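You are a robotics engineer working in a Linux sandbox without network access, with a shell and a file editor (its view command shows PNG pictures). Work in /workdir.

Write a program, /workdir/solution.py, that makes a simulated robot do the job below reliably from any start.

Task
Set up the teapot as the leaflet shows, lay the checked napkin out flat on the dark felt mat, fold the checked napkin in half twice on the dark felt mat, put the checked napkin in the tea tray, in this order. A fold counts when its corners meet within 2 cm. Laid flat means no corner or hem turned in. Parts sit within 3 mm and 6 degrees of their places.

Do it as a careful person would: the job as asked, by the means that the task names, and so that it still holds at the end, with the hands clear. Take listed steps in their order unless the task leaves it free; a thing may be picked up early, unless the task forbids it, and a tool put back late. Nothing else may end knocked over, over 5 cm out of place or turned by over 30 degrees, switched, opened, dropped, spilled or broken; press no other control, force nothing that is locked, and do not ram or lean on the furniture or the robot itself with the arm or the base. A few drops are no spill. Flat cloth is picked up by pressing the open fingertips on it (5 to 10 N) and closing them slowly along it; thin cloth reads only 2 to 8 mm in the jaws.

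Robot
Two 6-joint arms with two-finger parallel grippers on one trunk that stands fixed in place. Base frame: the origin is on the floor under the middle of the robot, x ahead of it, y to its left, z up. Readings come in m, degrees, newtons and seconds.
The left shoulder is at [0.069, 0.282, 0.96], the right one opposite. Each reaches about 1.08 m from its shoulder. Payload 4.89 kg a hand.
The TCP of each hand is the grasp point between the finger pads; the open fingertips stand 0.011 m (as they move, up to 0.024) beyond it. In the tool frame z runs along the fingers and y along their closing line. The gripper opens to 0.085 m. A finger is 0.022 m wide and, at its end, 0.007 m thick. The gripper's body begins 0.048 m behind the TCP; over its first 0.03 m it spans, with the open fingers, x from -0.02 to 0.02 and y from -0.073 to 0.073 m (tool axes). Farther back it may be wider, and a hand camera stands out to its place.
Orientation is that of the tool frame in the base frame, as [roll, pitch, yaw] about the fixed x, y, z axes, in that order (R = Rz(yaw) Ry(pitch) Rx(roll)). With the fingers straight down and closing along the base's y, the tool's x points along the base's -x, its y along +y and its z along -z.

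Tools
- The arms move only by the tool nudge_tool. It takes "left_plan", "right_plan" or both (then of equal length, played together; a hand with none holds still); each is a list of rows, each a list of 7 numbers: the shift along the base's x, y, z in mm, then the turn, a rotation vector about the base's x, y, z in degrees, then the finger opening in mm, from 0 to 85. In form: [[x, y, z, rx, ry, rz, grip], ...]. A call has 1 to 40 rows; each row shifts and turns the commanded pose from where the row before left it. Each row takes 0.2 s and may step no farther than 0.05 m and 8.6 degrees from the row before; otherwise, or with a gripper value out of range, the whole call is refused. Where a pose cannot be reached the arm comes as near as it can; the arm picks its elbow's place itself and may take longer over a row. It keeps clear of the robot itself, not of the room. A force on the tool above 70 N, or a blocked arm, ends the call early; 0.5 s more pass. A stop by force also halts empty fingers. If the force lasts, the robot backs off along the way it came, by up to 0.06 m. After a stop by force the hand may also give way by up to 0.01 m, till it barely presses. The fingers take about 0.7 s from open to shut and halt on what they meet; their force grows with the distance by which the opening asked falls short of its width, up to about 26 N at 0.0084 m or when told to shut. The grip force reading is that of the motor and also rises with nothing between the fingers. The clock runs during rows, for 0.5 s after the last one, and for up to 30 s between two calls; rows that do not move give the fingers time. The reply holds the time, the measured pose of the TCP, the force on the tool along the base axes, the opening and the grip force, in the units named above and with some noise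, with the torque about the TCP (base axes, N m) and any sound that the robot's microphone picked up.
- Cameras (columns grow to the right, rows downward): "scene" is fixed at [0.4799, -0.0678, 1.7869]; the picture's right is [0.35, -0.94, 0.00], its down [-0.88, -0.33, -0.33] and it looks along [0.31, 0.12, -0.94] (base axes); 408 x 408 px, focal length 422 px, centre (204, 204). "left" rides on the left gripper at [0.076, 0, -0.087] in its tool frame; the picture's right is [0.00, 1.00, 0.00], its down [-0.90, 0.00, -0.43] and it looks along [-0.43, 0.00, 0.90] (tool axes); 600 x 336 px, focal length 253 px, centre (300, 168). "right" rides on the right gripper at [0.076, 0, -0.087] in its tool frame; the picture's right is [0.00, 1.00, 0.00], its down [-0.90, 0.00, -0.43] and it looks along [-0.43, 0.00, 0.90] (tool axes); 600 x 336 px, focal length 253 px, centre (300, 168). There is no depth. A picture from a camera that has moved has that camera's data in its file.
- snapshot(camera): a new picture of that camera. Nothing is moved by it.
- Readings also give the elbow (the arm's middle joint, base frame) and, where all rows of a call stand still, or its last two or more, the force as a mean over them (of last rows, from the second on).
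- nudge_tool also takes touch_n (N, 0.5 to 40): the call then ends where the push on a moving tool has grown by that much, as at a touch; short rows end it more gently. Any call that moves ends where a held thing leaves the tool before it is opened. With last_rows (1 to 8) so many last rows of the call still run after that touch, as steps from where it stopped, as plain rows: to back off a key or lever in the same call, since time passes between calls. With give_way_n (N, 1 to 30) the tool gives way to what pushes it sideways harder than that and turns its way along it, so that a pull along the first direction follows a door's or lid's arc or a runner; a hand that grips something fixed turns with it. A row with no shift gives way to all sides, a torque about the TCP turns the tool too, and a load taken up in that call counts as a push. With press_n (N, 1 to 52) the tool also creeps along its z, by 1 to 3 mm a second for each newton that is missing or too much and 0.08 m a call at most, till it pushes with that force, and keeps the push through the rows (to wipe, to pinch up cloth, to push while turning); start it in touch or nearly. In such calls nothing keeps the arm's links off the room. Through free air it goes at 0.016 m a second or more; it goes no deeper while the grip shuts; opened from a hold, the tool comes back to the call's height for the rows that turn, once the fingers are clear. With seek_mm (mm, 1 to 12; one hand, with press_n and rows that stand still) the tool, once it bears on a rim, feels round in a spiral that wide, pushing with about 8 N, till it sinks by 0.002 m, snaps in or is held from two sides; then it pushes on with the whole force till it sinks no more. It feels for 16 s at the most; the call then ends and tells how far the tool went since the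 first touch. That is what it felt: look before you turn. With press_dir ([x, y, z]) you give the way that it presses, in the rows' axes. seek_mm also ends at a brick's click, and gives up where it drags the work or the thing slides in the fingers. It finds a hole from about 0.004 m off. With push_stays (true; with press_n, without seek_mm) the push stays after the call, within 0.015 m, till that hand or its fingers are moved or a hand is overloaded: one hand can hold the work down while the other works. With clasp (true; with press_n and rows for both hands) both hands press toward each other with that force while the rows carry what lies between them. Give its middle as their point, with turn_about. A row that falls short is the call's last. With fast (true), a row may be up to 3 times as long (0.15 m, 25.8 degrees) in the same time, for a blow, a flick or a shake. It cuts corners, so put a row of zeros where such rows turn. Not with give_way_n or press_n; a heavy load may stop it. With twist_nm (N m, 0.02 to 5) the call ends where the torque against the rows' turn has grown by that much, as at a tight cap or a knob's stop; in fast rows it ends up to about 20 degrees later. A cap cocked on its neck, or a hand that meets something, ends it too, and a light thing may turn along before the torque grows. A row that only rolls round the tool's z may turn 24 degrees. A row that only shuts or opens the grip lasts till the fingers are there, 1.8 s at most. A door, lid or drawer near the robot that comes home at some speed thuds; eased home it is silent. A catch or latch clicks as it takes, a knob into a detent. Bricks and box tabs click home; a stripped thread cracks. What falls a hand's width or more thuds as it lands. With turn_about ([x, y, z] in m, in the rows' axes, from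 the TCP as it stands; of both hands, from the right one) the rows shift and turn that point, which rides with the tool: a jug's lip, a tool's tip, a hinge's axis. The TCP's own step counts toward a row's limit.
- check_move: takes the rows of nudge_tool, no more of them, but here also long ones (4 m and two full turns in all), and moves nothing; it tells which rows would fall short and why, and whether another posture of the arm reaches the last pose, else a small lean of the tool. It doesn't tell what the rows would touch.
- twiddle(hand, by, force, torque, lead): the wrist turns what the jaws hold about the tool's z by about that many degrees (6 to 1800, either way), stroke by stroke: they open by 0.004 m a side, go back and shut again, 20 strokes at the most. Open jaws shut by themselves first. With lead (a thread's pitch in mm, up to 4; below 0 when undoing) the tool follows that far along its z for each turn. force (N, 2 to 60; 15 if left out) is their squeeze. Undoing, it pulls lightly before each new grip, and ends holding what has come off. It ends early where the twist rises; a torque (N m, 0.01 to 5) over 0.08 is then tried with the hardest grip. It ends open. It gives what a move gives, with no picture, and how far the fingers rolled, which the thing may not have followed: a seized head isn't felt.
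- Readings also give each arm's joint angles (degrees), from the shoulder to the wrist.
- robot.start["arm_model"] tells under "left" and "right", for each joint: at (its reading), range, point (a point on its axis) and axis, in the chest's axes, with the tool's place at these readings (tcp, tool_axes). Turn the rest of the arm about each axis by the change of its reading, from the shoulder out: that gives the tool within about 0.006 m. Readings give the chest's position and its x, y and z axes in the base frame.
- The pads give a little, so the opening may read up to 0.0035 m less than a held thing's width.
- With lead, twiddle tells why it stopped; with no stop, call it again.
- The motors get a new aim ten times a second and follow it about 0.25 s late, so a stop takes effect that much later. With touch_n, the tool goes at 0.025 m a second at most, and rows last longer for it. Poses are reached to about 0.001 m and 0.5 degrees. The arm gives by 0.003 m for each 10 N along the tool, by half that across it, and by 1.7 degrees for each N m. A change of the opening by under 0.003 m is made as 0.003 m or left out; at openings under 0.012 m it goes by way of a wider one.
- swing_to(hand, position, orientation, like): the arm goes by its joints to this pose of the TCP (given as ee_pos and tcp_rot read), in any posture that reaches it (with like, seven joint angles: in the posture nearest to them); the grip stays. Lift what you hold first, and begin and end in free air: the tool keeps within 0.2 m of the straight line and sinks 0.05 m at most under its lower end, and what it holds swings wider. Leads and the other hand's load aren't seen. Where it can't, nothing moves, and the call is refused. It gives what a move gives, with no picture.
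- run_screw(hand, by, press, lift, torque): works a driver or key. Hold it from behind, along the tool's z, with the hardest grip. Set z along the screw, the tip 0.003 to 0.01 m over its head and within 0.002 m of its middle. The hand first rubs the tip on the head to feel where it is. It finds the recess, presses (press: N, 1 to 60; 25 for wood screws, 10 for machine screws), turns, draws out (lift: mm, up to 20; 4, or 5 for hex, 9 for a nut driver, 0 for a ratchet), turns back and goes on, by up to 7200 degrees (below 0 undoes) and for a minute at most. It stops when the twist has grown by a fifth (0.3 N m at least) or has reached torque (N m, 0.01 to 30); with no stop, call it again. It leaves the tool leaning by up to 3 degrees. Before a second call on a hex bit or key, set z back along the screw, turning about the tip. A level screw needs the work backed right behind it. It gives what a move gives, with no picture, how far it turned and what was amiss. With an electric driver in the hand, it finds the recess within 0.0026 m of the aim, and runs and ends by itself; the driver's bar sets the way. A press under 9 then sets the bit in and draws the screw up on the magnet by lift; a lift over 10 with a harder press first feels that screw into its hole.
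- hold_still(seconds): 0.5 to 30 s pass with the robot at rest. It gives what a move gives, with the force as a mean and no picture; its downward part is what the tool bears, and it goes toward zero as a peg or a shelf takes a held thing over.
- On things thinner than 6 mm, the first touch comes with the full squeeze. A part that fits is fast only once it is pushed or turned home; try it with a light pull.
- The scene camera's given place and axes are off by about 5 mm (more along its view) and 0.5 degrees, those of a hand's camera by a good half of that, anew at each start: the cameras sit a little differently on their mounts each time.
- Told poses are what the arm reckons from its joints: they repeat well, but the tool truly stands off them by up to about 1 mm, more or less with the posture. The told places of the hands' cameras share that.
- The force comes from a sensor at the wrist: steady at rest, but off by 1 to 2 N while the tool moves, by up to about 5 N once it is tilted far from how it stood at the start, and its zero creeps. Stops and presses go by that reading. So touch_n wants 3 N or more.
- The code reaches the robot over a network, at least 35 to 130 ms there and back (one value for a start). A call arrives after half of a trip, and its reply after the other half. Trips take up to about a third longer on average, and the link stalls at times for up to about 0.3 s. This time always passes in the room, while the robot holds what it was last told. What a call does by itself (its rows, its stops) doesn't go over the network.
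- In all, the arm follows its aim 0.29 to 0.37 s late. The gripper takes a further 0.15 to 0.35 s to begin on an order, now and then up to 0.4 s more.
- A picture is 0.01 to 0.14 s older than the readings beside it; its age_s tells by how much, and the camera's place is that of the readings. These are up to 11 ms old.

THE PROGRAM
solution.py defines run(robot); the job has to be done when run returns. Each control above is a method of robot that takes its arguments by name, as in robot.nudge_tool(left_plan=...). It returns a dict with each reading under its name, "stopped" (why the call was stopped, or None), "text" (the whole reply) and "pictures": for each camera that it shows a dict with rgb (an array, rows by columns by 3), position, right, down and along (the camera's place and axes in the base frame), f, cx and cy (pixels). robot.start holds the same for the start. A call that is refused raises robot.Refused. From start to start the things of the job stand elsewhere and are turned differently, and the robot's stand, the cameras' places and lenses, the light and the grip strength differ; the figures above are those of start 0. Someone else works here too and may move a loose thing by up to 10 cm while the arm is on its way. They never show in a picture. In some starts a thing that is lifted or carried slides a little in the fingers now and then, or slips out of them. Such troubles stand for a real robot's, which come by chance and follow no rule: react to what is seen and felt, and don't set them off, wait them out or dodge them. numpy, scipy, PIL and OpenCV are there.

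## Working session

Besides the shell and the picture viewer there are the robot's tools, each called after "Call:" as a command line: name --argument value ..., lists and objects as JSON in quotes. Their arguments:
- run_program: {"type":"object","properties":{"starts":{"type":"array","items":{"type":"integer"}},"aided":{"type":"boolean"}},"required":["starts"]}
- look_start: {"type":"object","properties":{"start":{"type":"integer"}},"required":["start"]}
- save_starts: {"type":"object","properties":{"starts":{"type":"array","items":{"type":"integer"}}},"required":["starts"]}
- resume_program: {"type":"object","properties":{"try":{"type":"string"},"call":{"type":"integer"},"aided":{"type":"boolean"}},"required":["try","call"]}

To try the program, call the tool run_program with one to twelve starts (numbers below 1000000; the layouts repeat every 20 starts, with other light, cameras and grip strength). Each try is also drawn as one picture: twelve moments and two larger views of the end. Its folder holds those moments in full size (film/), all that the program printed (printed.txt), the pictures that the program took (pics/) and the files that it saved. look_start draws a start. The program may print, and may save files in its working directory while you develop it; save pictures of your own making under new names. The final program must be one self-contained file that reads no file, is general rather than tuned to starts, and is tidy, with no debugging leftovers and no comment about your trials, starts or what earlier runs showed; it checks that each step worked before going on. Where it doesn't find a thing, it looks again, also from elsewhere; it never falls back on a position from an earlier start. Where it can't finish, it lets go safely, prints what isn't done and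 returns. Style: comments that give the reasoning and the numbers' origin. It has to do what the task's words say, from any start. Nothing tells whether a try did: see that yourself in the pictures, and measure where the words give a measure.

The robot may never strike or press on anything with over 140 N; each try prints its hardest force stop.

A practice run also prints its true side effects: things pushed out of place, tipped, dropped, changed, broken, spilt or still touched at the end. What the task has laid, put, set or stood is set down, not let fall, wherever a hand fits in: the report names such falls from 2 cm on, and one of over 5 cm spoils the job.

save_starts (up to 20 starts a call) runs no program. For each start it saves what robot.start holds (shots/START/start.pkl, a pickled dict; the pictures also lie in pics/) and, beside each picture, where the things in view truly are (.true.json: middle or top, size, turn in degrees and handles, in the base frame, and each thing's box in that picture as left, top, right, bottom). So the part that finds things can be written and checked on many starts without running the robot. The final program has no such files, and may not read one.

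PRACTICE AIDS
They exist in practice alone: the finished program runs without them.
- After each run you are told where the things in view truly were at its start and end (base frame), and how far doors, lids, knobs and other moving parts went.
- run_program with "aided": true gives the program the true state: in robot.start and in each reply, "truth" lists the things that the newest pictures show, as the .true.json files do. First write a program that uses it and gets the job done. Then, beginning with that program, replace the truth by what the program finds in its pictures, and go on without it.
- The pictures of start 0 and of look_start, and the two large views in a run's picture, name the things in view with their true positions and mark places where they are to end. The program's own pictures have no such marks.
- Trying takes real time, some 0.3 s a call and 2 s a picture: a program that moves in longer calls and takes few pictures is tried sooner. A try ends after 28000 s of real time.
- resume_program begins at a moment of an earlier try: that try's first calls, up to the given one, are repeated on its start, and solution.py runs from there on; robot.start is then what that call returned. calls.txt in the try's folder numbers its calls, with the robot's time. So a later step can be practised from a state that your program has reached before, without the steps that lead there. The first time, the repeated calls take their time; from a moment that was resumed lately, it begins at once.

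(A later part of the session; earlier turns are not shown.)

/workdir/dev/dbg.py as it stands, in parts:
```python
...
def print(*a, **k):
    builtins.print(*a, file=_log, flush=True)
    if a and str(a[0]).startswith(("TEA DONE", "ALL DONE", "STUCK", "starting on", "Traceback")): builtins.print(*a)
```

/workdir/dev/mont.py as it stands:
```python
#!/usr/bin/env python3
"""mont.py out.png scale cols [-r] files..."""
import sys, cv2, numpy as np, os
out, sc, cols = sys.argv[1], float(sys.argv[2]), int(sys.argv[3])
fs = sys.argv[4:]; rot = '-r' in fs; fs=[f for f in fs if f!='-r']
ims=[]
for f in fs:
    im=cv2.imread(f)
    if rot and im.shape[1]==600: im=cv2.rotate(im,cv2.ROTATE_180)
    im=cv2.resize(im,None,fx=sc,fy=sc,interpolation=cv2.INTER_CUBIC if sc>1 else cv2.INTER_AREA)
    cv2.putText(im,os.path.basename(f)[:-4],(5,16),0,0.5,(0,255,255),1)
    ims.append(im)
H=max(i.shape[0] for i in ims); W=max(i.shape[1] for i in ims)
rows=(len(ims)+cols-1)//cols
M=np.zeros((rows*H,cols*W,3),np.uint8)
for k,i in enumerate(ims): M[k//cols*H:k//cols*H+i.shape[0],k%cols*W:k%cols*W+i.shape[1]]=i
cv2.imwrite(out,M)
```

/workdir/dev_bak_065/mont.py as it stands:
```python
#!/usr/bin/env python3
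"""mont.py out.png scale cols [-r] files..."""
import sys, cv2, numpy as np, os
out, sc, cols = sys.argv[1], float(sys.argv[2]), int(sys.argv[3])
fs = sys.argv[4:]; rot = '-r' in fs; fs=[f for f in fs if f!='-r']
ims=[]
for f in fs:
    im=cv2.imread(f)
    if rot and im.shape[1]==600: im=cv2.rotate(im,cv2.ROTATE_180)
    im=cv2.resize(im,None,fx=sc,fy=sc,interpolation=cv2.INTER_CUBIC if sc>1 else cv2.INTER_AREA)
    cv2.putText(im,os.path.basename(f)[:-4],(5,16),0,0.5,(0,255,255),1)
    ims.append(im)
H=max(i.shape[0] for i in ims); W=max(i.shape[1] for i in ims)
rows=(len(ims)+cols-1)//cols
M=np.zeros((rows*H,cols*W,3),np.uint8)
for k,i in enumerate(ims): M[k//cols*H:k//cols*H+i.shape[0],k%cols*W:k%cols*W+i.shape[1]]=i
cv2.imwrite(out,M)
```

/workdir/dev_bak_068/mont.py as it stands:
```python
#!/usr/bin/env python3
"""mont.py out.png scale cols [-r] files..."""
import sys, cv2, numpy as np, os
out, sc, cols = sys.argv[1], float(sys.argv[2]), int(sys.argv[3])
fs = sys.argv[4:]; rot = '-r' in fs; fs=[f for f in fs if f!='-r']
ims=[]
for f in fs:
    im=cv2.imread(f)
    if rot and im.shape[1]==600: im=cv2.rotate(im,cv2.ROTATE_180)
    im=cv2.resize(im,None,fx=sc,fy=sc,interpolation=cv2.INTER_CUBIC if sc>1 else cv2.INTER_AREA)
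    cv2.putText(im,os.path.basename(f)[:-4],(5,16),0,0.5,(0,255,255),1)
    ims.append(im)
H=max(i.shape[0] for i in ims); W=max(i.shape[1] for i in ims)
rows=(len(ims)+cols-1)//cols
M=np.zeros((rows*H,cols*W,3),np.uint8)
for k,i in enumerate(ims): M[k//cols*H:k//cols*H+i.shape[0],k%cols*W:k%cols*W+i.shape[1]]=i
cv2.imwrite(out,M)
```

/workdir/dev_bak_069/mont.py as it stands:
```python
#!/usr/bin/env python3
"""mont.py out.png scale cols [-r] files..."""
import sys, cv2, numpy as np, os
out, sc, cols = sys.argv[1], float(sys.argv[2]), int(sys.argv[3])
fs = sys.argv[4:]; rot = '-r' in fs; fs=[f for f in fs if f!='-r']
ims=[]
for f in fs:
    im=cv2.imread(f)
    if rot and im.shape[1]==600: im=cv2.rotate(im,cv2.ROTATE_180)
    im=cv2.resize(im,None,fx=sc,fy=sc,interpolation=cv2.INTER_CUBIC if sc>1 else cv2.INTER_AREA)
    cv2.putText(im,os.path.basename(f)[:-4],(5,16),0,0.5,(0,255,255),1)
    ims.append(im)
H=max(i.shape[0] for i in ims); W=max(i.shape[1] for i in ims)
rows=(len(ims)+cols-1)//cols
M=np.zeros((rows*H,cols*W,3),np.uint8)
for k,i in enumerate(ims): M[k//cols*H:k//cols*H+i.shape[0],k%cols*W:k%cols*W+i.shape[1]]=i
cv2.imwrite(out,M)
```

```bash
cd /workdir/dev; python f2.py 069 071; python brief.py 071 0 8 21 22 23 24 26 27 29 32 33 35
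```

```text
069/0 19 f2no (prot0,prot,dlow,dtop) [(-17, -13, 12, 8), (0, 1, -10, -15)] edge [4.8293 5.5924 6.8461] ('0.7', '25.7') 
069/0 23 f2 (prot0,prot,dlow,dtop) [(-18, -15, 6, 4), (0, 2, -11, -12)] edge [13.0006 14.5838 15.53 ('2.4', '5.0') [0.1803 0.1812] 
069/10 18 f2 (prot0,prot,dlow,dtop) [(0, 0, 16, 16), (0, 3, -17, -15)] edge [2.2028 2.4812 2.7725] ('2.5', '34.7') [0.1435 0.1488] 
069/11 19 f2no (prot0,prot,dlow,dtop) [(1, 3, 11, 15), (1, 2, -17, -17)] edge [1.6193 2.5367 2.8864] ('2.4', '29.7') 
069/11 23 f2 (prot0,prot,dlow,dtop) [(1, 2, 10, 10), (1, 7, -12, -8)] edge [6.2146 6.7543 7.3716] ('2.8', '29.9') [0.1423 0.1463] 
069/14 20 f2no (prot0,prot,dlow,dtop) [(1, 4, 13, 13), (0, 2, -16, -18)] edge [4.3737 5.2739 5.8741] ('1.6', '21.5') 
069/14 24 f2 (prot0,prot,dlow,dtop) [(1, 4, 20, 22), (0, 6, -14, -13)] edge [12.9283 13.8514 15.82 ('5.2', '2.6') [0.1429 0.1444] 
069/16 30 f2 (prot0,prot,dlow,dtop) [(1, 2, 15, 14), (0, 5, -16, -12)] edge [5.722  6.0511 6.4379] ('5.0', '3.7') [0.1433 0.1448] 
069/17 21 f2 (prot0,prot,dlow,dtop) [(1, 3, 12, 12), (0, 2, -20, -19)] edge [1.0893 1.4908 2.4814] ('2.8', '33.9') [0.1417 0.149 ] 
069/18 19 f2no (prot0,prot,dlow,dtop) [(-17, -16, 10, 13), (0, 0, -17, -15)] edge [3.0686 3.5484 4.0029] ('2.1', '8.8') 
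069/18 23 f2no (prot0,prot,dlow,dtop) [(-17, -14, 10, 9), (0, 3, -7, -21)] edge [4.7644 6.0963 8.2311] ('2.9', '40.8') 
069/18 27 f2 (prot0,prot,dlow,dtop) [(-17, -15, 11, 18), (0, 0, -8, -17)] edge [5.8481 6.7251 7.3751] ('2.9', '41.0') [0.1432 0.1569] 
069/5 18 f2 (prot0,prot,dlow,dtop) [(-8, -6, 12, 12), (1, 3, -17, -15)] edge [2.0396 2.6588 3.0024] ('3.5', '5.0') [0.144 0.146] 0.
069/7 22 f2no (prot0,prot,dlow,dtop) [(0, 1, 17, 14), (19, 21, -12, -16)] edge [4.6337 5.9502 7.6138] ('2.3', '8.9') 
069/7 26 f2 (prot0,prot,dlow,dtop) [(0, 3, 12, 12), (19, 21, -11, -23)] edge [3.9104 5.898  8.6159] ('2.8', '23.1') [0.1436 0.1487] 
071/0 21 f2 (prot0,prot,dlow,dtop) [(4, 6, 8, 7), (1, 2, -14, -17)] edge [5.413  5.7854 7.1607] ('5.1', '2.2') [0.1472 0.1503] 
071/21 18 f2 (prot0,prot,dlow,dtop) [(0, 2, 3, 13), (0, 1, -4, -12)] edge [4.3867 6.4778 6.9651] ('2.0', '27.0') [0.1824 0.1899] 
071/21 41 f2 (prot0,prot,dlow,dtop) [(0, 2, 14, 15), (4, 7, -15, -15)] edge [1.808  2.6164 3.0664] ('2.4', '37.0') [0.1426 0.1489] 
071/23 20 f2 (prot0,prot,dlow,dtop) [(1, 2, 15, 12), (-4, -3, -16, -15)] edge [3.0165 3.3241 4.4481] ('2.3', '39.0') [0.1444 0.1484] 
071/23 50 f2 (prot0,prot,dlow,dtop) [(1, 2, 12, 10), (1, 3, -17, -17)] edge [1.6634 2.3039 3.8971] ('3.2', '38.8') [0.1423 0.1476] 
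071/26 35 f2 (prot0,prot,dlow,dtop) [(2, 4, 10, 15), (2, 3, -18, -16)] edge [2.2782 2.6138 2.8097] ('2.4', '35.6') [0.1485 0.1499] 
071/27 20 f2 (prot0,prot,dlow,dtop) [(3, 6, 10, 14), (2, 4, -17, -18)] edge [3.578  3.9473 5.554 ] ('3.2', '8.7') [0.1448 0.1512] 
071/29 19 f2 (prot0,prot,dlow,dtop) [(0, 3, 16, 14), (-1, 0, -17, -17)] edge [6.5816 7.0716 7.8173] ('2.0', '34.9') [0.1474 0.1515] 
071/32 20 f2 (prot0,prot,dlow,dtop) [(0, 1, 4, 11), (2, 3, -11, -15)] edge [6.6209 6.8828 7.3144] ('1.9', '28.7') [0.1781 0.1835] 
071/32 43 f2 (prot0,prot,dlow,dtop) [(2, 5, 3, 11), (1, 2, -5, -15)] edge [4.8365 5.5632 6.5074] ('1.9', '28.7') [0.1876 0.1926] 
071/33 23 f2 (prot0,prot,dlow,dtop) [(0, 4, 11, 11), (1, 2, -18, -18)] edge [4.0071 4.77   6.2475] ('2.8', '27.1') [0.1466 0.1505] 
071/35 32 f2 (prot0,prot,dlow,dtop) [(5, 9, 12, 12), (1, 3, -19, -18)] edge [3.0998 3.5064 3.8691] ('2.3', '26.4') [0.1462 0.151 ] 
071/8 31 f2 (prot0,prot,dlow,dtop) [(0, 3, 14, 14), (0, 3, -14, -13)] edge [2.9765 3.4832 3.6648] ('7.5', '2.2') [0.1704 0.175 ] 
0 : <TEA DONE 358.4> sl2.4 kite0.328 sr2.0 tip0.235 sl2.0 [11]0.83/26b[0,13,0,0] [13]0.939/8OUTb[1,12,0,0] [15]0.97/6OUTb[0,7,0,2] [16]0.984/6b[1,5,0,0] sl2.0+r2.0 F[18]141x288=>5(z6) sr2.7+l5.1 F[24]147x150=>10(z4) sr3.7 F[27]144x150=>14(z7) <ALL DONE 764.0>
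8 : <TEA DONE 329.6> sl2.1 kite0.307 sr2.1 tip0.233 sl2.4 <AGAIN: it does not come out flat> sl0.0 sl2.4 kite0.31 sr3.3 tip0.219 sl2.4 [23]0.742/23b[0,1,0,0] [25]0.971/7OUTb[2,0,0,6] [26]0.969/7b[1,0,0,5] sl2.1+r2.1 F[28]142x280=>13(z12) sr2.1+l7.5 F[34]170x175=>88(z13) <AGAIN: the corners do not meet> sl3.9 kite0.246 <AGAIN: what was taken for a corner wa> sl2.1 kite0.308 sr2.1 tip0.225 sl1.5 sl9.6 sl11.7 sl3.6 <AGAIN: a corner could not be pinched > sl3.9 kite0.333 sr2.1 tip0.247 <STUCK TimeUp()>
21 : <TEA DONE 342.3> sl3.2 kite0.288 sr2.0 tip0.196 sl1.6 [11]0.835/24b[3,12,0,0] [13]0.971/10b[0,4,1,0] sl2.0+r2.4 F[15]141x280=>7(z7) sr2.0+l2.0 F[21]182x190=>128(z5) <AGAIN: the corners do not meet> sl2.0 kite0.296 sr2.0 tip0.212 sl2.0 [32]0.719/28b[1,0,0,0] [34]0.94/6OUTb[5,0,5,0] [35]0.975/4b[4,0,3,0] sl2.0+r2.4 F[38]140x280=>13(z11) sr2.0+l2.4 F[44]143x148=>14(z5) sr2.0 F[46]143x149=>14(z5) sr2.0 F[48]142x149=>16(z4) sr1.6 F[50]142x149=>21(z4) sr2.0 F[52]142x149=>21(z4) <AGAIN: the folded napkin could not be> sl0.0 sl2.4 kite0.215 <AGAIN: what was taken for a corner wa> sl2.0 kite0.217 <AGAIN: what was taken for a corner wa> <STUCK TimeUp()>
22 : <TEA DONE 340.8> sl3.0 kite0.3 sr1.9 tip0.25 sl1.5 sl1.9 [12]0.795/21b[1,11,0,8] [14]0.899/10OUTb[0,10,0,0] [16]0.903/7OUTb[0,21,0,3] <AGAIN: it does not come out flat> sl2.2 kite0.33 sr1.9 tip0.22 sl3.0 sl1.9 [29]0.78/24b[0,11,0,0] [32]0.935/4OUTb[1,6,3,3] [33]0.973/3b[1,12,5,3] [34]0.977/5b[0,12,5,3] [35]0.979/4b[0,12,5,4] [36]0.975/5b[0,11,4,3] sl1.9+r1.5 F[38]154x302=>56(z6) <AGAIN: the corners do not meet> sl3.7 kite0.303 sr1.9 tip0.222 sl3.3 sl0.0 sl2.2 <STUCK TimeUp()>
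23 : <TEA DONE 311.3> sl2.1 kite0.333 sr2.3 tip0.237 sl2.1 [11]0.802/25b[2,2,0,0] [13]0.983/4OUTb[2,4,3,0] [14]1.0/5b[1,2,4,0] sl2.1+r2.1 F[17]142x282=>4(z4) sr1.6+l2.3 F[23]144x146=>15(z9) sr2.1 F[25]144x148=>15(z7) sr1.6 F[27]144x146=>20(z6) sr1.6 F[29]144x145=>21(z5) sr2.3 F[31]158x161=>49(z7) <AGAIN: the corners do not meet> sl2.1 kite0.31 sr2.1 tip0.222 sl2.1 [42]0.828/23b[7,12,0,0] [44]0.969/6OUTb[0,5,0,0] [45]0.98/5b[0,6,1,0] sl2.1+r2.3 F[47]141x282=>6(z5) sr1.6+l3.2 F[53]142x148=>18(z11) sr3.7 F[56]143x147=>15(z13) <ALL DONE 1059.1>
24 : <TEA DONE 398.7> sl2.0 kite0.281 <AGAIN: what was taken for a corner wa> sl2.0 kite0.306 sr2.0 tip0.249 sl1.5 sl2.0 [15]0.787/21b[3,11,0,0] [18]0.896/7OUTb[0,4,0,0] [19]0.965/8b[0,12,0,0] [20]0.949/7b[0,13,0,0] <AGAIN: it does not come out flat> sl2.0 kite0.341 sr2.7 tip0.224 sl1.5 sl2.0 [33]0.705/39b[2,11,0,0] [36]0.958/3OUTb[0,7,3,0] <AGAIN: it does not come out flat> sl2.0 kite0.328 sr2.0 tip0.24 sl4.0 sl2.0 [49]0.775/20b[3,5,1,0] <STUCK TimeUp()>
26 : <TEA DONE 358.5> sl2.0 kite0.33 sr2.0 tip0.238 sl2.0 [11]0.796/20b[0,12,0,0] [13]0.949/9OUTb[0,6,0,0] [15]0.979/7OUTb[0,5,0,0] <AGAIN: it does not come out flat> sl2.4 kite0.353 sr2.0 tip0.235 sl2.8 sl2.0 [28]0.751/18OUTb[0,13,1,0] [30]0.969/8b[0,5,0,0] sl2.0+r2.0 F[32]141x285=>14(z14) sr1.5+l2.4 F[38]146x150=>16(z11) sr2.0 F[40]148x150=>16(z9) sr1.5 F[42]145x150=>18(z9) sr2.0 F[44]145x150=>22(z9) sr3.2 F[47]161x172=>80(z6) <AGAIN: the corners do not meet> <AGAIN: a corner could not be pinched > <AGAIN: a corner could not be pinched > <AGAIN: a corner could not be pinched > <AGAIN: a corner could not be pinched > <AGAIN: a corner could not be pinched > <AGAIN: a corner could not be pinched > <AGAIN: a corner could not be pinched > <AGAIN: a corner could not be pinched > <AGAIN: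 a corner could not be pinched > <AGAIN: a corner could not be pinched > <AGAIN: a corner could not be pinched > <STUCK TimeUp()>
27 : <TEA DONE 332.9> sl2.2 kite0.315 sr2.2 tip0.21 sl2.2 [11]0.868/10b[1,14,4,0] [13]0.962/6b[0,5,0,0] [14]0.971/6b[0,4,0,0] sl2.2+r2.2 F[17]140x283=>12(z7) sr2.2+l3.2 F[23]145x151=>18(z10) sr5.8 F[26]148x152=>18(z13) <ALL DONE 683.8>
29 : <TEA DONE 317.7> sl1.7 kite0.345 sr2.0 tip0.233 sl2.0 [11]0.83/26b[2,1,0,0] [13]0.977/9OUTb[1,4,0,0] [14]0.985/6b[2,2,1,0] sl2.0+r2.0 F[16]142x281=>5(z7) sr1.7+l2.0 F[22]147x152=>14(z5) sr3.3 F[25]146x147=>11(z7) <ALL DONE 671.8>
32 : <TEA DONE 309.1> sl1.9 kite0.332 sr1.9 tip0.231 sl1.9 [11]0.897/14b[0,1,0,0] [13]0.981/5OUTb[1,2,0,0] [14]0.99/6b[1,2,1,0] sl1.9+r1.9 F[17]142x280=>2(z4) sr1.9+l1.9 F[23]178x184=>148(z1) <AGAIN: the corners do not meet> sl1.7 kite0.32 sr3.1 tip0.211 sl1.9 [34]0.752/41b[1,0,0,0] [36]0.99/4OUTb[0,3,0,0] [37]0.991/4b[1,1,1,1] sl1.9+r2.4 F[40]140x283=>3(z2) sr1.7+l1.9 F[46]188x193=>141(z4) <AGAIN: the corners do not meet> sl1.9 kite0.312 sr2.4 tip0.23 sl1.9 [57]0.788/32b[3,0,0,0] [59]0.986/8OUTb[1,1,0,1] [60]0.99/7b[1,2,0,3] sl1.9+r1.9 <STUCK TimeUp()>
33 : <TEA DONE 344.0> sl2.8 kite0.308 sr2.8 tip0.211 sl11.3 sl12.4 sl2.1 [13]0.66/32b[2,1,0,0] [14]0.906/19b[0,1,0,0] [15]0.935/14b[0,1,7,4] [17]0.982/6b[0,0,2,1] sl2.1+r2.1 F[20]141x282=>2(z1) sr1.6+l2.8 F[26]146x151=>14(z3) sr2.1 F[28]147x150=>14(z4) sr2.1 F[30]146x150=>18(z3) sr1.6 F[32]144x150=>21(z3) sr2.1 F[34]145x147=>24(z2) <AGAIN: the folded napkin could not be> sl2.1 kite0.27 sr3.2 tip0.208 sl2.1 [45]0.681/30b[2,1,0,0] [46]0.84/10b[0,6,0,0] <AGAIN: it does not come out flat> sl2.1 kite0.315 sr2.8 tip0.178 <AGAIN: it did not open into a triangl> sl2.3 kite0.344 <AGAIN: a corner could not be pinched > <STUCK TimeUp()>
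35 : <TEA DONE 353.8> sl2.9 kite0.313 sr2.0 tip0.236 sl2.0 [11]0.629/29b[1,3,0,0] [12]0.793/11b[4,0,0,0] <AGAIN: it does not come out flat> sl2.0 kite0.324 sr2.3 tip0.246 sl2.0 [24]0.602/32b[13,0,0,58] [26]0.938/6OUTb[4,4,0,7] [27]0.965/5b[2,3,0,6] sl2.0+r2.0 F[29]140x284=>5(z2) sr1.6+l2.3 F[35]146x147=>19(z4) sr2.0 F[37]146x151=>18(z5) sr2.0 F[39]146x152=>20(z6) sr2.0 F[41]147x148=>24(z6) sr2.0 F[43]140x160=>29(z7) <AGAIN: the corners do not meet> sl2.0 kite0.322 sr2.0 tip0.217 sl4.4 sl2.0 [55]0.792/36b[7,0,0,0] [57]0.929/7OUTb[5,0,5,1] [59]0.93/5OUTb[8,0,7,2] <STUCK TimeUp()>
```

View /workdir/v/a.png

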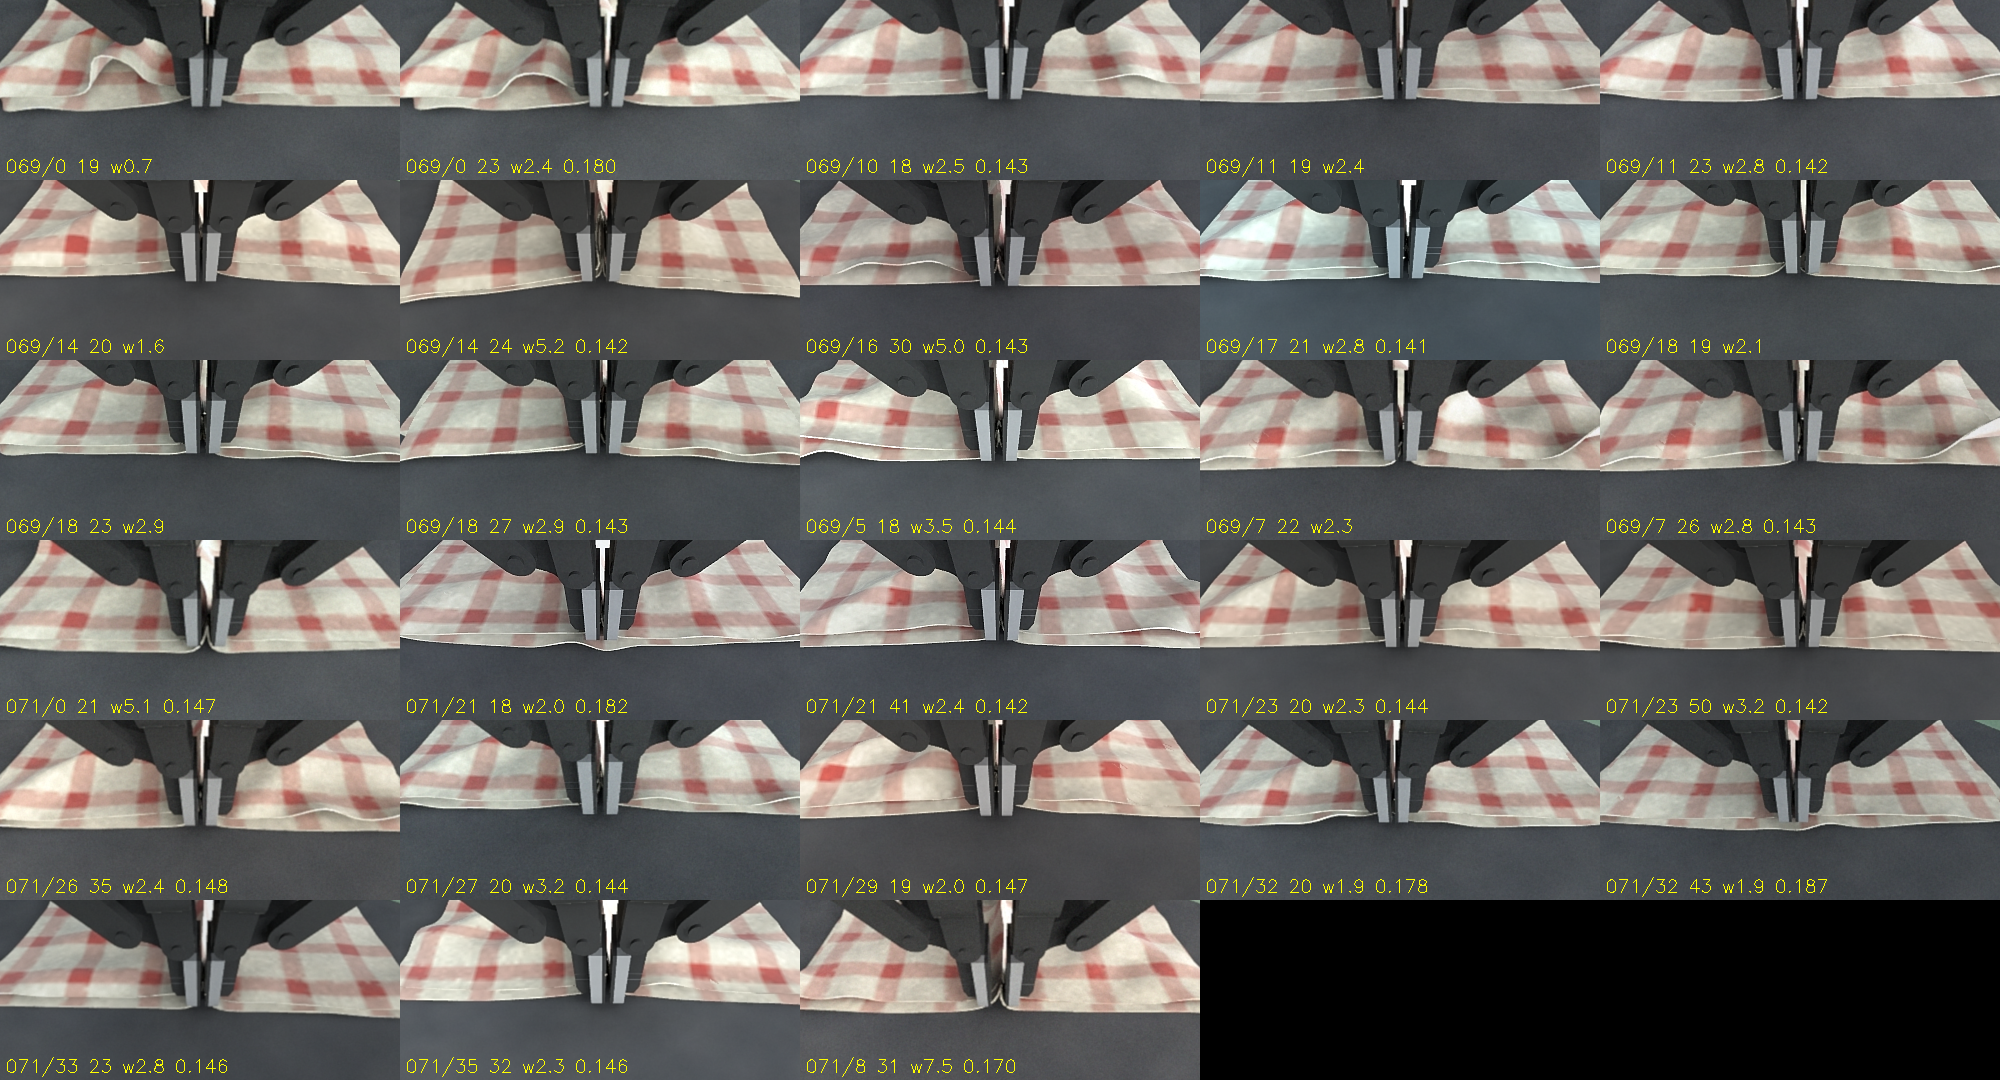

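```bash
cd /workdir/dev; R=/workdir/runs; python mont.py /workdir/v/a.png 1.2 4 $R/071_start21/17close.png $R/071_start32/19close.png $R/071_start32/42close.png $R/071_start29/18close.png $R/071_start21/40close.png $R/071_start27/19close.png $R/071_start33/22close.png $R/071_start0/20close.png
cat > f3.py <<'EOF'
import re,ast,glob,sys,numpy as np
# final corner offsets after fold 2, in the mat's frame; corners named by (half: lower/upper at fold 2, layer: low/top at fold 1)
np.set_printoptions(suppress=True,precision=0,linewidth=200)
rows=[]
for f in sorted(sum([glob.glob(f'/workdir/runs/{r}_*/log.txt') for r in sys.argv[1:]],[])):
    L=open(f).read().split('\n'); st=None
    for i,l in enumerate(L):
        m=re.match(r'(\d+)(\w+) t ([\d.]+) .*?K (\[\[.*?\]\])( tips (\[\[.*?\]\]))?',l)
        if not m: continue
        K=np.array(ast.literal_eval(m[4]),float)
        if m[2]=='close': Kc=K
        if m[2]=='look' and st is None: Kf=K
        if m[2]=='f2':
            T=np.array(ast.literal_eval(m[6]),float); a=T[0]-T[1]; a[2]=0; a/=np.linalg.norm(a); b=np.array([a[1],-a[0],0])
            o=np.argsort(Kc@b); idx=[]
            for pair in (o[:2],o[2:]):   # near half (ends on top), far half (trails, ends below)
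                mv=(Kc-Kf)[pair]@a; top,low=pair[np.argsort(mv)]; idx+= [low,top]
            pre=[(Kc[idx[1]]-Kc[idx[0]]),(Kc[idx[3]]-Kc[idx[2]])]; pre=[(p@b,p@a,p[2]) for p in pre]
            st=1; name=f.split('/')[-2].replace('_start','/')+'#'+m[1]
        elif m[2]=='look' and st:
            st=None
            P=K[idx]; D=np.linalg.norm(P[:,None]-P,axis=2).max()
            if D<30:
                Q=P-P.mean(0); Q[:,2]=P[:,2]-744; rows.append(Q); print(name.ljust(10),'D',round(D),'nearLow nearTop farLow farTop',*Q,' pre',*np.array(pre))
rows=np.array(rows); np.set_printoptions(precision=1); print(rows.mean(0)); print(rows.std(0))
EOF
python f3.py 069 071
```

```text
069/10#18  D 15 nearLow nearTop farLow farTop [0. 8. 8.] [-5. -2.  0.] [ 4. -4.  2.] [ 0. -2.  6.]  pre [ 7. -4.  3.] [ 1. -1.  6.]
069/11#23  D 9 nearLow nearTop farLow farTop [ 5. -2.  0.] [-4. -2.  0.] [2. 0. 0.] [-2.  2.  5.]  pre [ 2. -7.  2.] [ 2. -2.  3.]
069/14#24  D 9 nearLow nearTop farLow farTop [-2.  1.  1.] [-1. -6.  0.] [3. 2. 0.] [0. 2. 2.]  pre [ 2. -6.  1.] [ 3. -4.  0.]
069/16#30  D 23 nearLow nearTop farLow farTop [7. 2. 0.] [-15.   3.   5.] [ 6. -2.  1.] [ 1. -4.  8.]  pre [ 2. -6.  1.] [-5. -2.  4.]
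069/17#21  D 11 nearLow nearTop farLow farTop [2. 7. 1.] [-6. -0.  0.] [ 3. -4.  1.] [ 0. -2.  3.]  pre [ 6. -3.  7.] [ 0. -4.  5.]
069/5#18   D 21 nearLow nearTop farLow farTop [4. 8. 0.] [-4. -3. -1.] [-2. -3. 17.] [ 2. -1.  2.]  pre [ 7. -4. -1.] [  3.   6. -13.]
071/0#21   D 10 nearLow nearTop farLow farTop [ 3. -2.  0.] [-3. -2.  0.] [ 3. -0.  0.] [-3.  5.  4.]  pre [ 1. -2.  4.] [-1. -6.  1.]
071/21#41  D 14 nearLow nearTop farLow farTop [1. 6. 0.] [-5. -6.  0.] [5. 4. 3.] [-2. -4.  5.]  pre [ 7. -7. 11.] [-0. -3.  1.]
071/23#20  D 15 nearLow nearTop farLow farTop [-8. -2.  0.] [6. 2. 0.] [4. 0. 2.] [-2. -0.  9.]  pre [-3.  4. -1.] [-3. -3.  6.]
071/23#50  D 18 nearLow nearTop farLow farTop [4. 7. 0.] [-3. -1.  0.] [-0.  0.  1.] [-0. -7. 11.]  pre [ 3. -4.  1.] [-0. -3.  8.]
071/26#35  D 16 nearLow nearTop farLow farTop [5. 8. 0.] [-8. -1.  0.] [ 5. -6.  1.] [-1. -1. 11.]  pre [12. -4. 10.] [ 4. -5.  8.]
071/27#20  D 18 nearLow nearTop farLow farTop [ 2. 10.  0.] [-4. -2.  0.] [ 4. -8.  1.] [-2.  0. 10.]  pre [ 5. -4.  4.] [ 8. -6.  9.]
071/29#19  D 14 nearLow nearTop farLow farTop [-7.  0.  0.] [1. 8. 0.] [ 6. -4.  5.] [ 0. -4.  5.]  pre [-4.  1. -4.] [-1. -3.  1.]
071/33#23  D 14 nearLow nearTop farLow farTop [4. 6. 2.] [-6.  4.  1.] [ 5. -6.  2.] [-2. -4.  3.]  pre [ 2. -2.  1.] [-0. -4.  1.]
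071/35#32  D 19 nearLow nearTop farLow farTop [4. 9. 0.] [-8.  2.  0.] [ 6. -2.  4.] [-4. -8.  4.]  pre [ 6. -3.  0.] [ -2. -10.   1.]
[[ 1.6  4.4  0.8]
 [-4.3 -0.4  0.3]
 [ 3.7 -2.2  2.7]
 [-0.9 -1.9  5.9]]
[[4.2 4.2 2. ]
 [4.3 3.6 1.3]
 [2.3 3.3 4.1]
 [1.5 3.4 3.1]]
```

View /workdir/v/a.png

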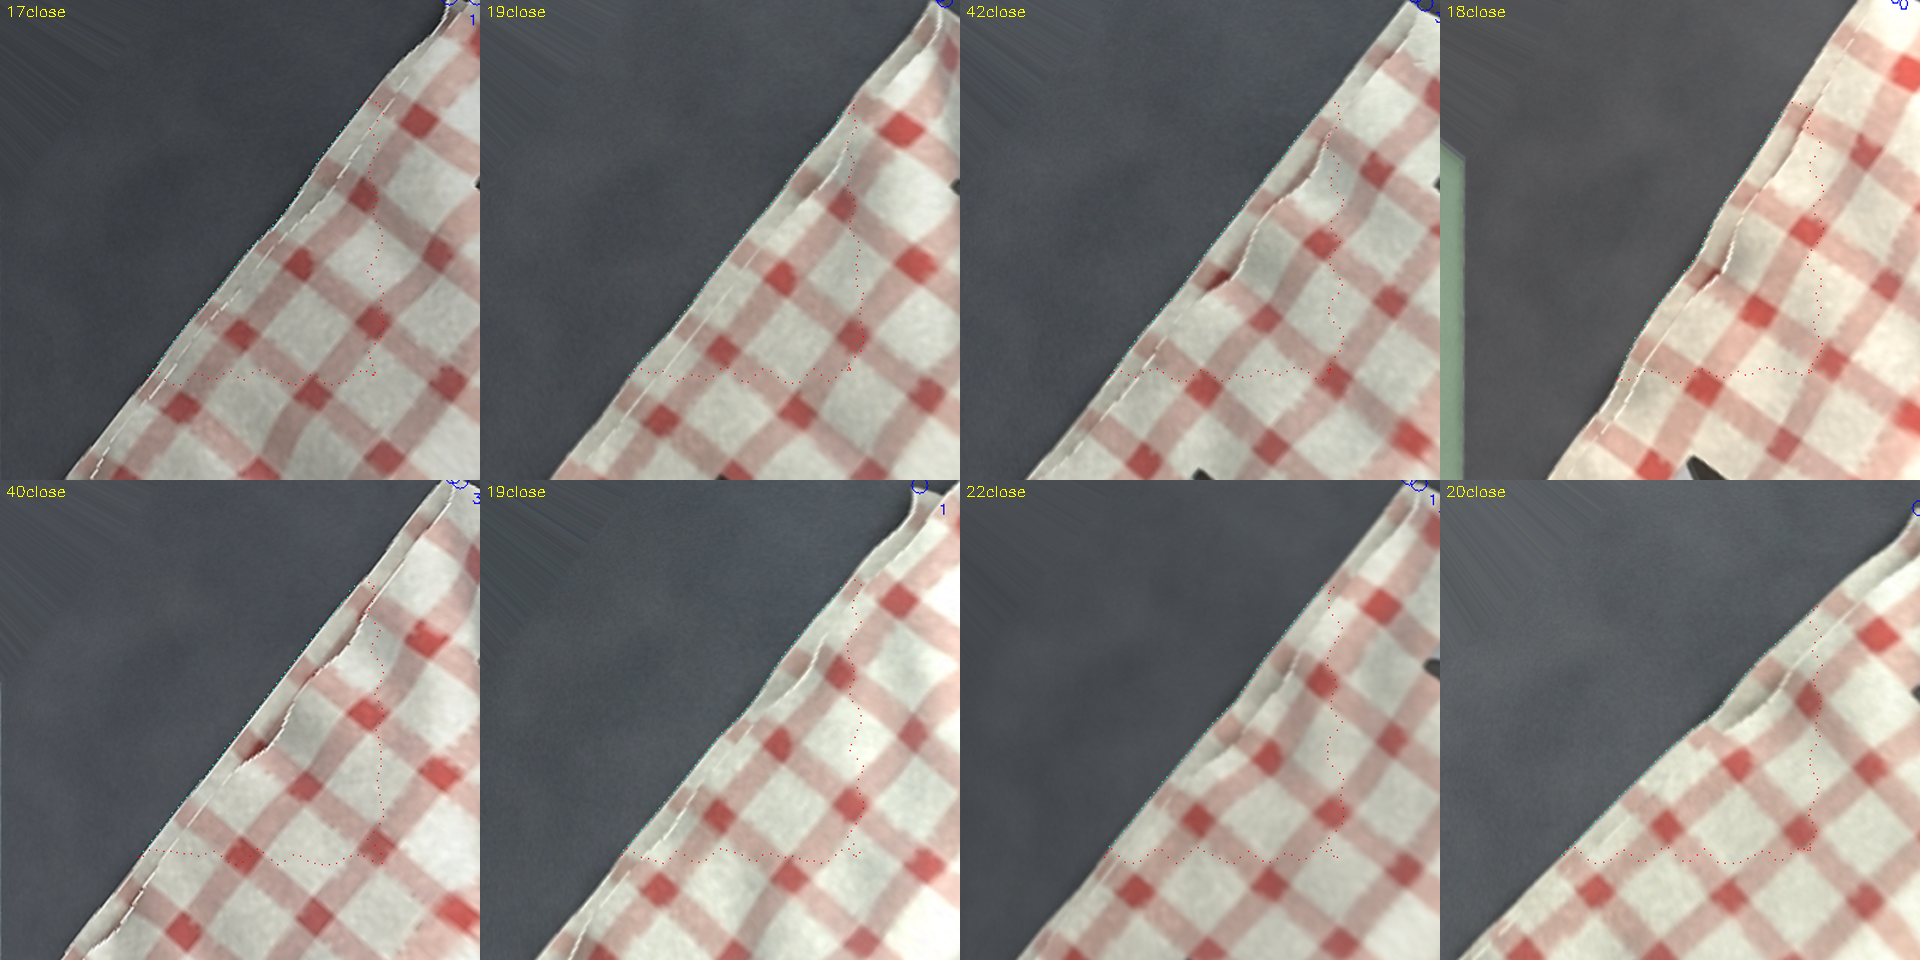

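```bash
cd /workdir/dev; cat lib.py off.py | head -80; grep -n "close\|edge\|shut\|f2" /workdir/runs/071_start32/log.txt | sed -n 1,30p
```

```text
import os
_d=os.path.dirname(os.path.abspath(__file__))
import glob
for _f in sorted(glob.glob(_d+'/p[0-9]_*.py')): exec(compile(open(_f).read(),_f,'exec'))
from tl import *
def mount_of(run,cam):
    fs=sorted(glob.glob(f'/workdir/runs/{run}/pics/*_{cam}.png'))[:3]
    return camera_on_tool([ld(f) for f in fs])[0]
def hview(p,mount,opening=85,cast=(0,0)):
    g=told_pose(p)@CAMERA.inverse()
    return View(p,g@mount,g,opening,cast)
def draw(view,items,sc=3,crop=None,rot=True):
    im=cv2.resize(view.rgb[:,:,::-1],None,fx=sc,fy=sc,interpolation=cv2.INTER_CUBIC)
    allp=[]
    for th,pose in items:
        pts,t=th.edges(pose.into(view.camera.p)); pts=pose.out(pts); pts=pts[view.shows(pts)]
        px=(view.pixel(pts)+.5)*sc-.5; allp.append(px)
        for x,y in px: cv2.circle(im,(int(round(x)),int(round(y))),1,(0,0,255),-1)
    if crop:
        a=np.concatenate(allp); c=(a.min(0)+a.max(0))/2
        im=cv2.getRectSubPix(im,(crop,crop),tuple(map(float,c)))
    return cv2.rotate(im,cv2.ROTATE_180) if rot else im
def save(ims,name='a',cols=3):
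    H=max(i.shape[0] for i in ims); W=max(i.shape[1] for i in ims); rows=(len(ims)+cols-1)//cols
    M=np.zeros((rows*H,min(cols,len(ims))*W,3),np.uint8)
    for k,i in enumerate(ims): M[k//cols*H:k//cols*H+i.shape[0],k%cols*W:k%cols*W+i.shape[1]]=i
    cv2.imwrite(f'/workdir/v/{name}.png',M)
from cv import *
exec(open('/workdir/dev/dbg.py').read())
def seen_view(path):
    d=pickle.load(open('/workdir/runs/'+path+'.pkl','rb'))
    v=View(dict(rgb=d['rgb'],f=d['f'],cx=d['c'][0]+.5,cy=d['c'][1]+.5),Pose(*d['cam']),None if d['grip'] is None else Pose(*d['grip']),d['opening'],d['cast'])
    return Sheet(v,d['low'],d['low']+np.array(d['shape'])*MM-1e-6,d['z']),d['t']
class Fake:
    """kinematic stand-in: records poses"""
    def __init__(s,start): s.start=start; s.r={k:v for k,v in start.items() if k!='pictures'}; s.r['stopped']=None; s.log=[]
    def hold_still(s,**k): return s.r
    def nudge_tool(s,**k):
        n=len(k.get('left_plan',k.get('right_plan')))
        for i in range(n):
            for h in ('left','right'):
                if h+'_plan' in k:
                    row=k[h+'_plan'][i]
                    assert np.linalg.norm(row[:3])<=50.01 and np.linalg.norm(row[3:6])<=8.61,row
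                    s.r[h+'_ee_pos']=np.array(s.r[h+'_ee_pos'])+np.array(row[:3])*MM
                    R=turned(row[3:6])@Rotation.from_euler('xyz',s.r[h+'_tcp_rot'],degrees=True).as_matrix()
                    s.r[h+'_tcp_rot']=Rotation.from_matrix(R).as_euler('xyz',degrees=True)
                    s.r[h+'_grip_width']=max(row[6],2)*MM
            s.log.append([h.pose for h in s.rig.hands]+[[h.opening for h in s.rig.hands]])
        return s.r
def fake(c=-0.03):
    st=S('009_start1'); f=Fake(st['start']); table=load_state(f,'/workdir/runs/009_start1/state.pkl'); f.rig=table.rig
    for t in table.place: table.place[t]=table.place[t].moved((0,c+0.03,0))
    return f,table
def put(f,hand,pose,grip=0):
    f.r[hand.name+'_ee_pos']=pose.p-hand.bias; f.r[hand.name+'_tcp_rot']=Rotation.from_matrix(pose.R).as_euler('xyz',degrees=True); f.r[hand.name+'_grip_width']=max(grip,2)*MM; hand.grip=grip
def report(f,table,label):
    L,R=table.rig.hands; posts=table.posts()
    sl=np.array([[L.slack(a),R.slack(b)] for a,b,_ in f.log])
    cl=np.array([[table.clearance(p.out(gripper_points(o)),posts) for p,o in zip((a,b),w)] for a,b,w in f.log])
    hh=[np.linalg.norm(a.out(gripper_points(w[0]))[:,None]-b.out(gripper_points(w[1])),axis=2).min() for a,b,w in f.log]
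    lo=np.array([[p.out(gripper_points(o)[-81:])[:,2].min()-0.743 for p,o in zip((a,b),w)] for a,b,w in f.log])
    print(label,'slack',sl.min(0),sl.argmin(0),'/',len(sl),'clear',cl.min(0),cl.argmin(0),'hands',round(min(hh),3),'body z',lo.min(0)); f.log.clear()
def snap(*a): pass
def seen(*a): pass
56:02close t 318.3 open 0.27 top 0.802 K [[788, 431, 741], [756, 305, 743], [813, 231, 741], [850, 375, 741]] near 93.0 all 202.0
57:shut [('left', 1.9, 24.8)]
60:04close t 354.9 open 0.37 top 0.785 K [[753, 359, 752], [683, 167, 743], [738, 11, 744], [731, 144, 743]] near 205.0 all 348.0
61:shut [('right', 1.9, 28.8)]
66:08close t 393.8 open 0.53 top 0.765 K [[625, 179, 742], [836, 7, 744], [656, -191, 755], [810, 2, 753]] near 256.0 all 372.0
67:shut [('left', 1.9, 28.9)]
79:shut [('left', 1.9, 10.9), ('right', 1.9, 28.6)]
84:18close t 579.6 open 0.53 top 0.753 K [[743, 129, 748], [957, -41, 744], [954, -41, 746], [743, 124, 749]] near 5.0 all 273.0
85:edge right [-2.7801 -2.5397 -2.4012]
86:19close t 586.1 open 0.53 top 0.753 K [[743, 129, 748], [957, -41, 744], [954, -41, 746], [743, 124, 749]] near 5.0 all 273.0
87:edge left [6.6209 6.8828 7.3144]
88:shut [('right', 1.9, 24.3), ('left', 1.9, 28.7)]
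89:20f2 t 599.9 open 0.46 K [[750, 120, 748], [949, -44, 744], [943, -37, 745], [755, 114, 747]] tips [[844, 33, 745], [772, -55, 748]] w [1.9, 1.9]
95:25close t 646.4 open 0.3 top 0.798 K [[865, -91, 745], [921, -151, 744], [894, -5, 745], [898, -16, 744]] near 82.0 all 148.0
96:shut [('left', 1.7, 29.1)]
99:27close t 682.9 open 0.37 top 0.784 K [[654, 34, 744], [753, 161, 741], [753, 360, 741], [724, 158, 763]] near 199.0 all 341.0
100:shut [('right', 3.1, 5.1)]
105:31close t 727.3 open 0.48 top 0.776 K [[664, -176, 753], [818, 10, 744], [655, 185, 754], [817, -25, 749]] near 239.0 all 361.0
106:shut [('left', 1.9, 29.0)]
118:shut [('left', 1.9, 26.9), ('right', 2.4, 3.7)]
123:41close t 906.0 open 0.52 top 0.753 K [[953, -43, 745], [745, 126, 747], [745, 129, 746], [957, -39, 745]] near 6.0 all 270.0
124:edge right [-2.6509 -2.4423 -2.2446]
125:42close t 912.4 open 0.52 top 0.753 K [[953, -43, 745], [745, 126, 747], [745, 129, 746], [957, -39, 745]] near 6.0 all 270.0
126:edge left [4.8365 5.5632 6.5074]
127:shut [('right', 1.7, 24.4), ('left', 1.9, 28.7)]
128:43f2 t 925.6 open 0.47 K [[942, -39, 745], [753, 112, 746], [743, 117, 747], [949, -44, 744]] tips [[845, 34, 746], [773, -55, 747]] w [1.9, 1.7]
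134:48close t 975.6 open 0.32 top 0.79 K [[900, -8, 745], [899, -8, 744], [860, -143, 744], [950, -121, 748]] near 93.0 all 141.0
135:shut [('left', 1.9, 29.0)]
138:50close t 1011.3 open 0.41 top 0.785 K [[764, 366, 762], [667, 136, 744], [794, 34, 744], [713, 138, 744]] near 234.0 all 334.0
139:shut [('right', 2.4, 20.7)]
```

```bash
cd /workdir/runs; ls 071_start32 | head -100 | tr '\n' ' '; sed -n 1,3p 071_start32/calls.txt; grep -n "" 071_start32/calls.txt | sed -n 225,290p | cut -c1-170
```

```text
01look.pkl 01look.png 02close.pkl 02close.png 03look.pkl 03look.png 04close.pkl 04close.png 05hang.png 06hang.png 07look.pkl 07look.png 08close.pkl 08close.png 09hang.png 10hang.png 11look.pkl 11look.png 12look.pkl 12look.png 13look.pkl 13look.png 14look.pkl 14look.png 15drape.png 16look.pkl 16look.png 17look.pkl 17look.png 18close.pkl 18close.png 19close.pkl 19close.png 20f2.png 21f2.png 22drape.png 23look.pkl 23look.png 24look.pkl 24look.png 25close.pkl 25close.png 26look.pkl 26look.png 27close.pkl 27close.png 28hang.png 29hang.png 30look.pkl 30look.png 31close.pkl 31close.png 32hang.png 33hang.png 34look.pkl 34look.png 35look.pkl 35look.png 36look.pkl 36look.png 37look.pkl 37look.png 38drape.png 39look.pkl 39look.png 40look.pkl 40look.png 41close.pkl 41close.png 42close.pkl 42close.png 43f2.png 44f2.png 45drape.png 46look.pkl 46look.png 47look.pkl 47look.png 48close.pkl 48close.png 49look.pkl 49look.png 50close.pkl 50close.png 51hang.png 52hang.png 53look.pkl 53look.png 54close.pkl 54close.png 55hang.png 56hang.png 57look.pkl 57look.png 58look.pkl 58look.png 59look.pkl 59look.png 60look.pkl 60look.png 1 2.3 s nudge_tool
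2 2.3 s snapshot
3 6.3 s nudge_tool
225:225 420.6 s snapshot
226:226 426.4 s nudge_tool
227:227 426.4 s snapshot
228:228 428.3 s nudge_tool
229:229 429.7 s nudge_tool
230:230 434.4 s nudge_tool
231:231 439.2 s nudge_tool
232:232 440.2 s nudge_tool
233:233 440.3 s snapshot
234:234 445.4 s nudge_tool
235:235 446.9 s nudge_tool
236:236 450.5 s nudge_tool
237:237 451.8 s nudge_tool
238:238 454.6 s nudge_tool
239:239 457.1 s nudge_tool
240:240 458.1 s nudge_tool
241:241 458.2 s snapshot
242:242 463.1 s nudge_tool
243:243 464.5 s nudge_tool
244:244 467.8 s nudge_tool
245:245 469.0 s nudge_tool
246:246 471.3 s nudge_tool
247:247 472.8 s nudge_tool
248:248 476.0 s nudge_tool
249:249 477.3 s nudge_tool
250:250 481.8 s nudge_tool
251:251 484.3 s nudge_tool
252:252 485.3 s nudge_tool
253:253 485.4 s snapshot
254:254 490.1 s nudge_tool
255:255 496.0 s nudge_tool
256:256 499.4 s nudge_tool
257:257 500.7 s nudge_tool
258:258 504.8 s nudge_tool
259:259 507.1 s nudge_tool
260:260 508.1 s nudge_tool
261:261 508.1 s snapshot
262:262 512.6 s nudge_tool
263:263 515.9 s nudge_tool
264:264 517.7 s nudge_tool
265:265 518.8 s nudge_tool
266:266 520.2 s nudge_tool
267:267 524.9 s nudge_tool
268:268 525.9 s nudge_tool
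269:269 531.8 s nudge_tool
270:270 532.8 s nudge_tool
271:271 534.2 s nudge_tool
272:272 536.5 s nudge_tool
273:273 539.2 s nudge_tool
274:274 539.2 s snapshot
275:275 542.5 s nudge_tool
276:276 544.1 s nudge_tool
277:277 545.8 s nudge_tool
278:278 546.8 s nudge_tool
279:279 550.1 s nudge_tool
280:280 555.2 s nudge_tool
281:281 556.2 s nudge_tool
282:282 556.3 s snapshot
283:283 560.6 s nudge_tool
284:284 560.6 s snapshot
285:285 564.9 s nudge_tool
286:286 566.8 s nudge_tool
287:287 566.9 s snapshot
288:288 568.5 s nudge_tool
289:289 570.7 s nudge_tool
290:290 571.6 s nudge_tool
```

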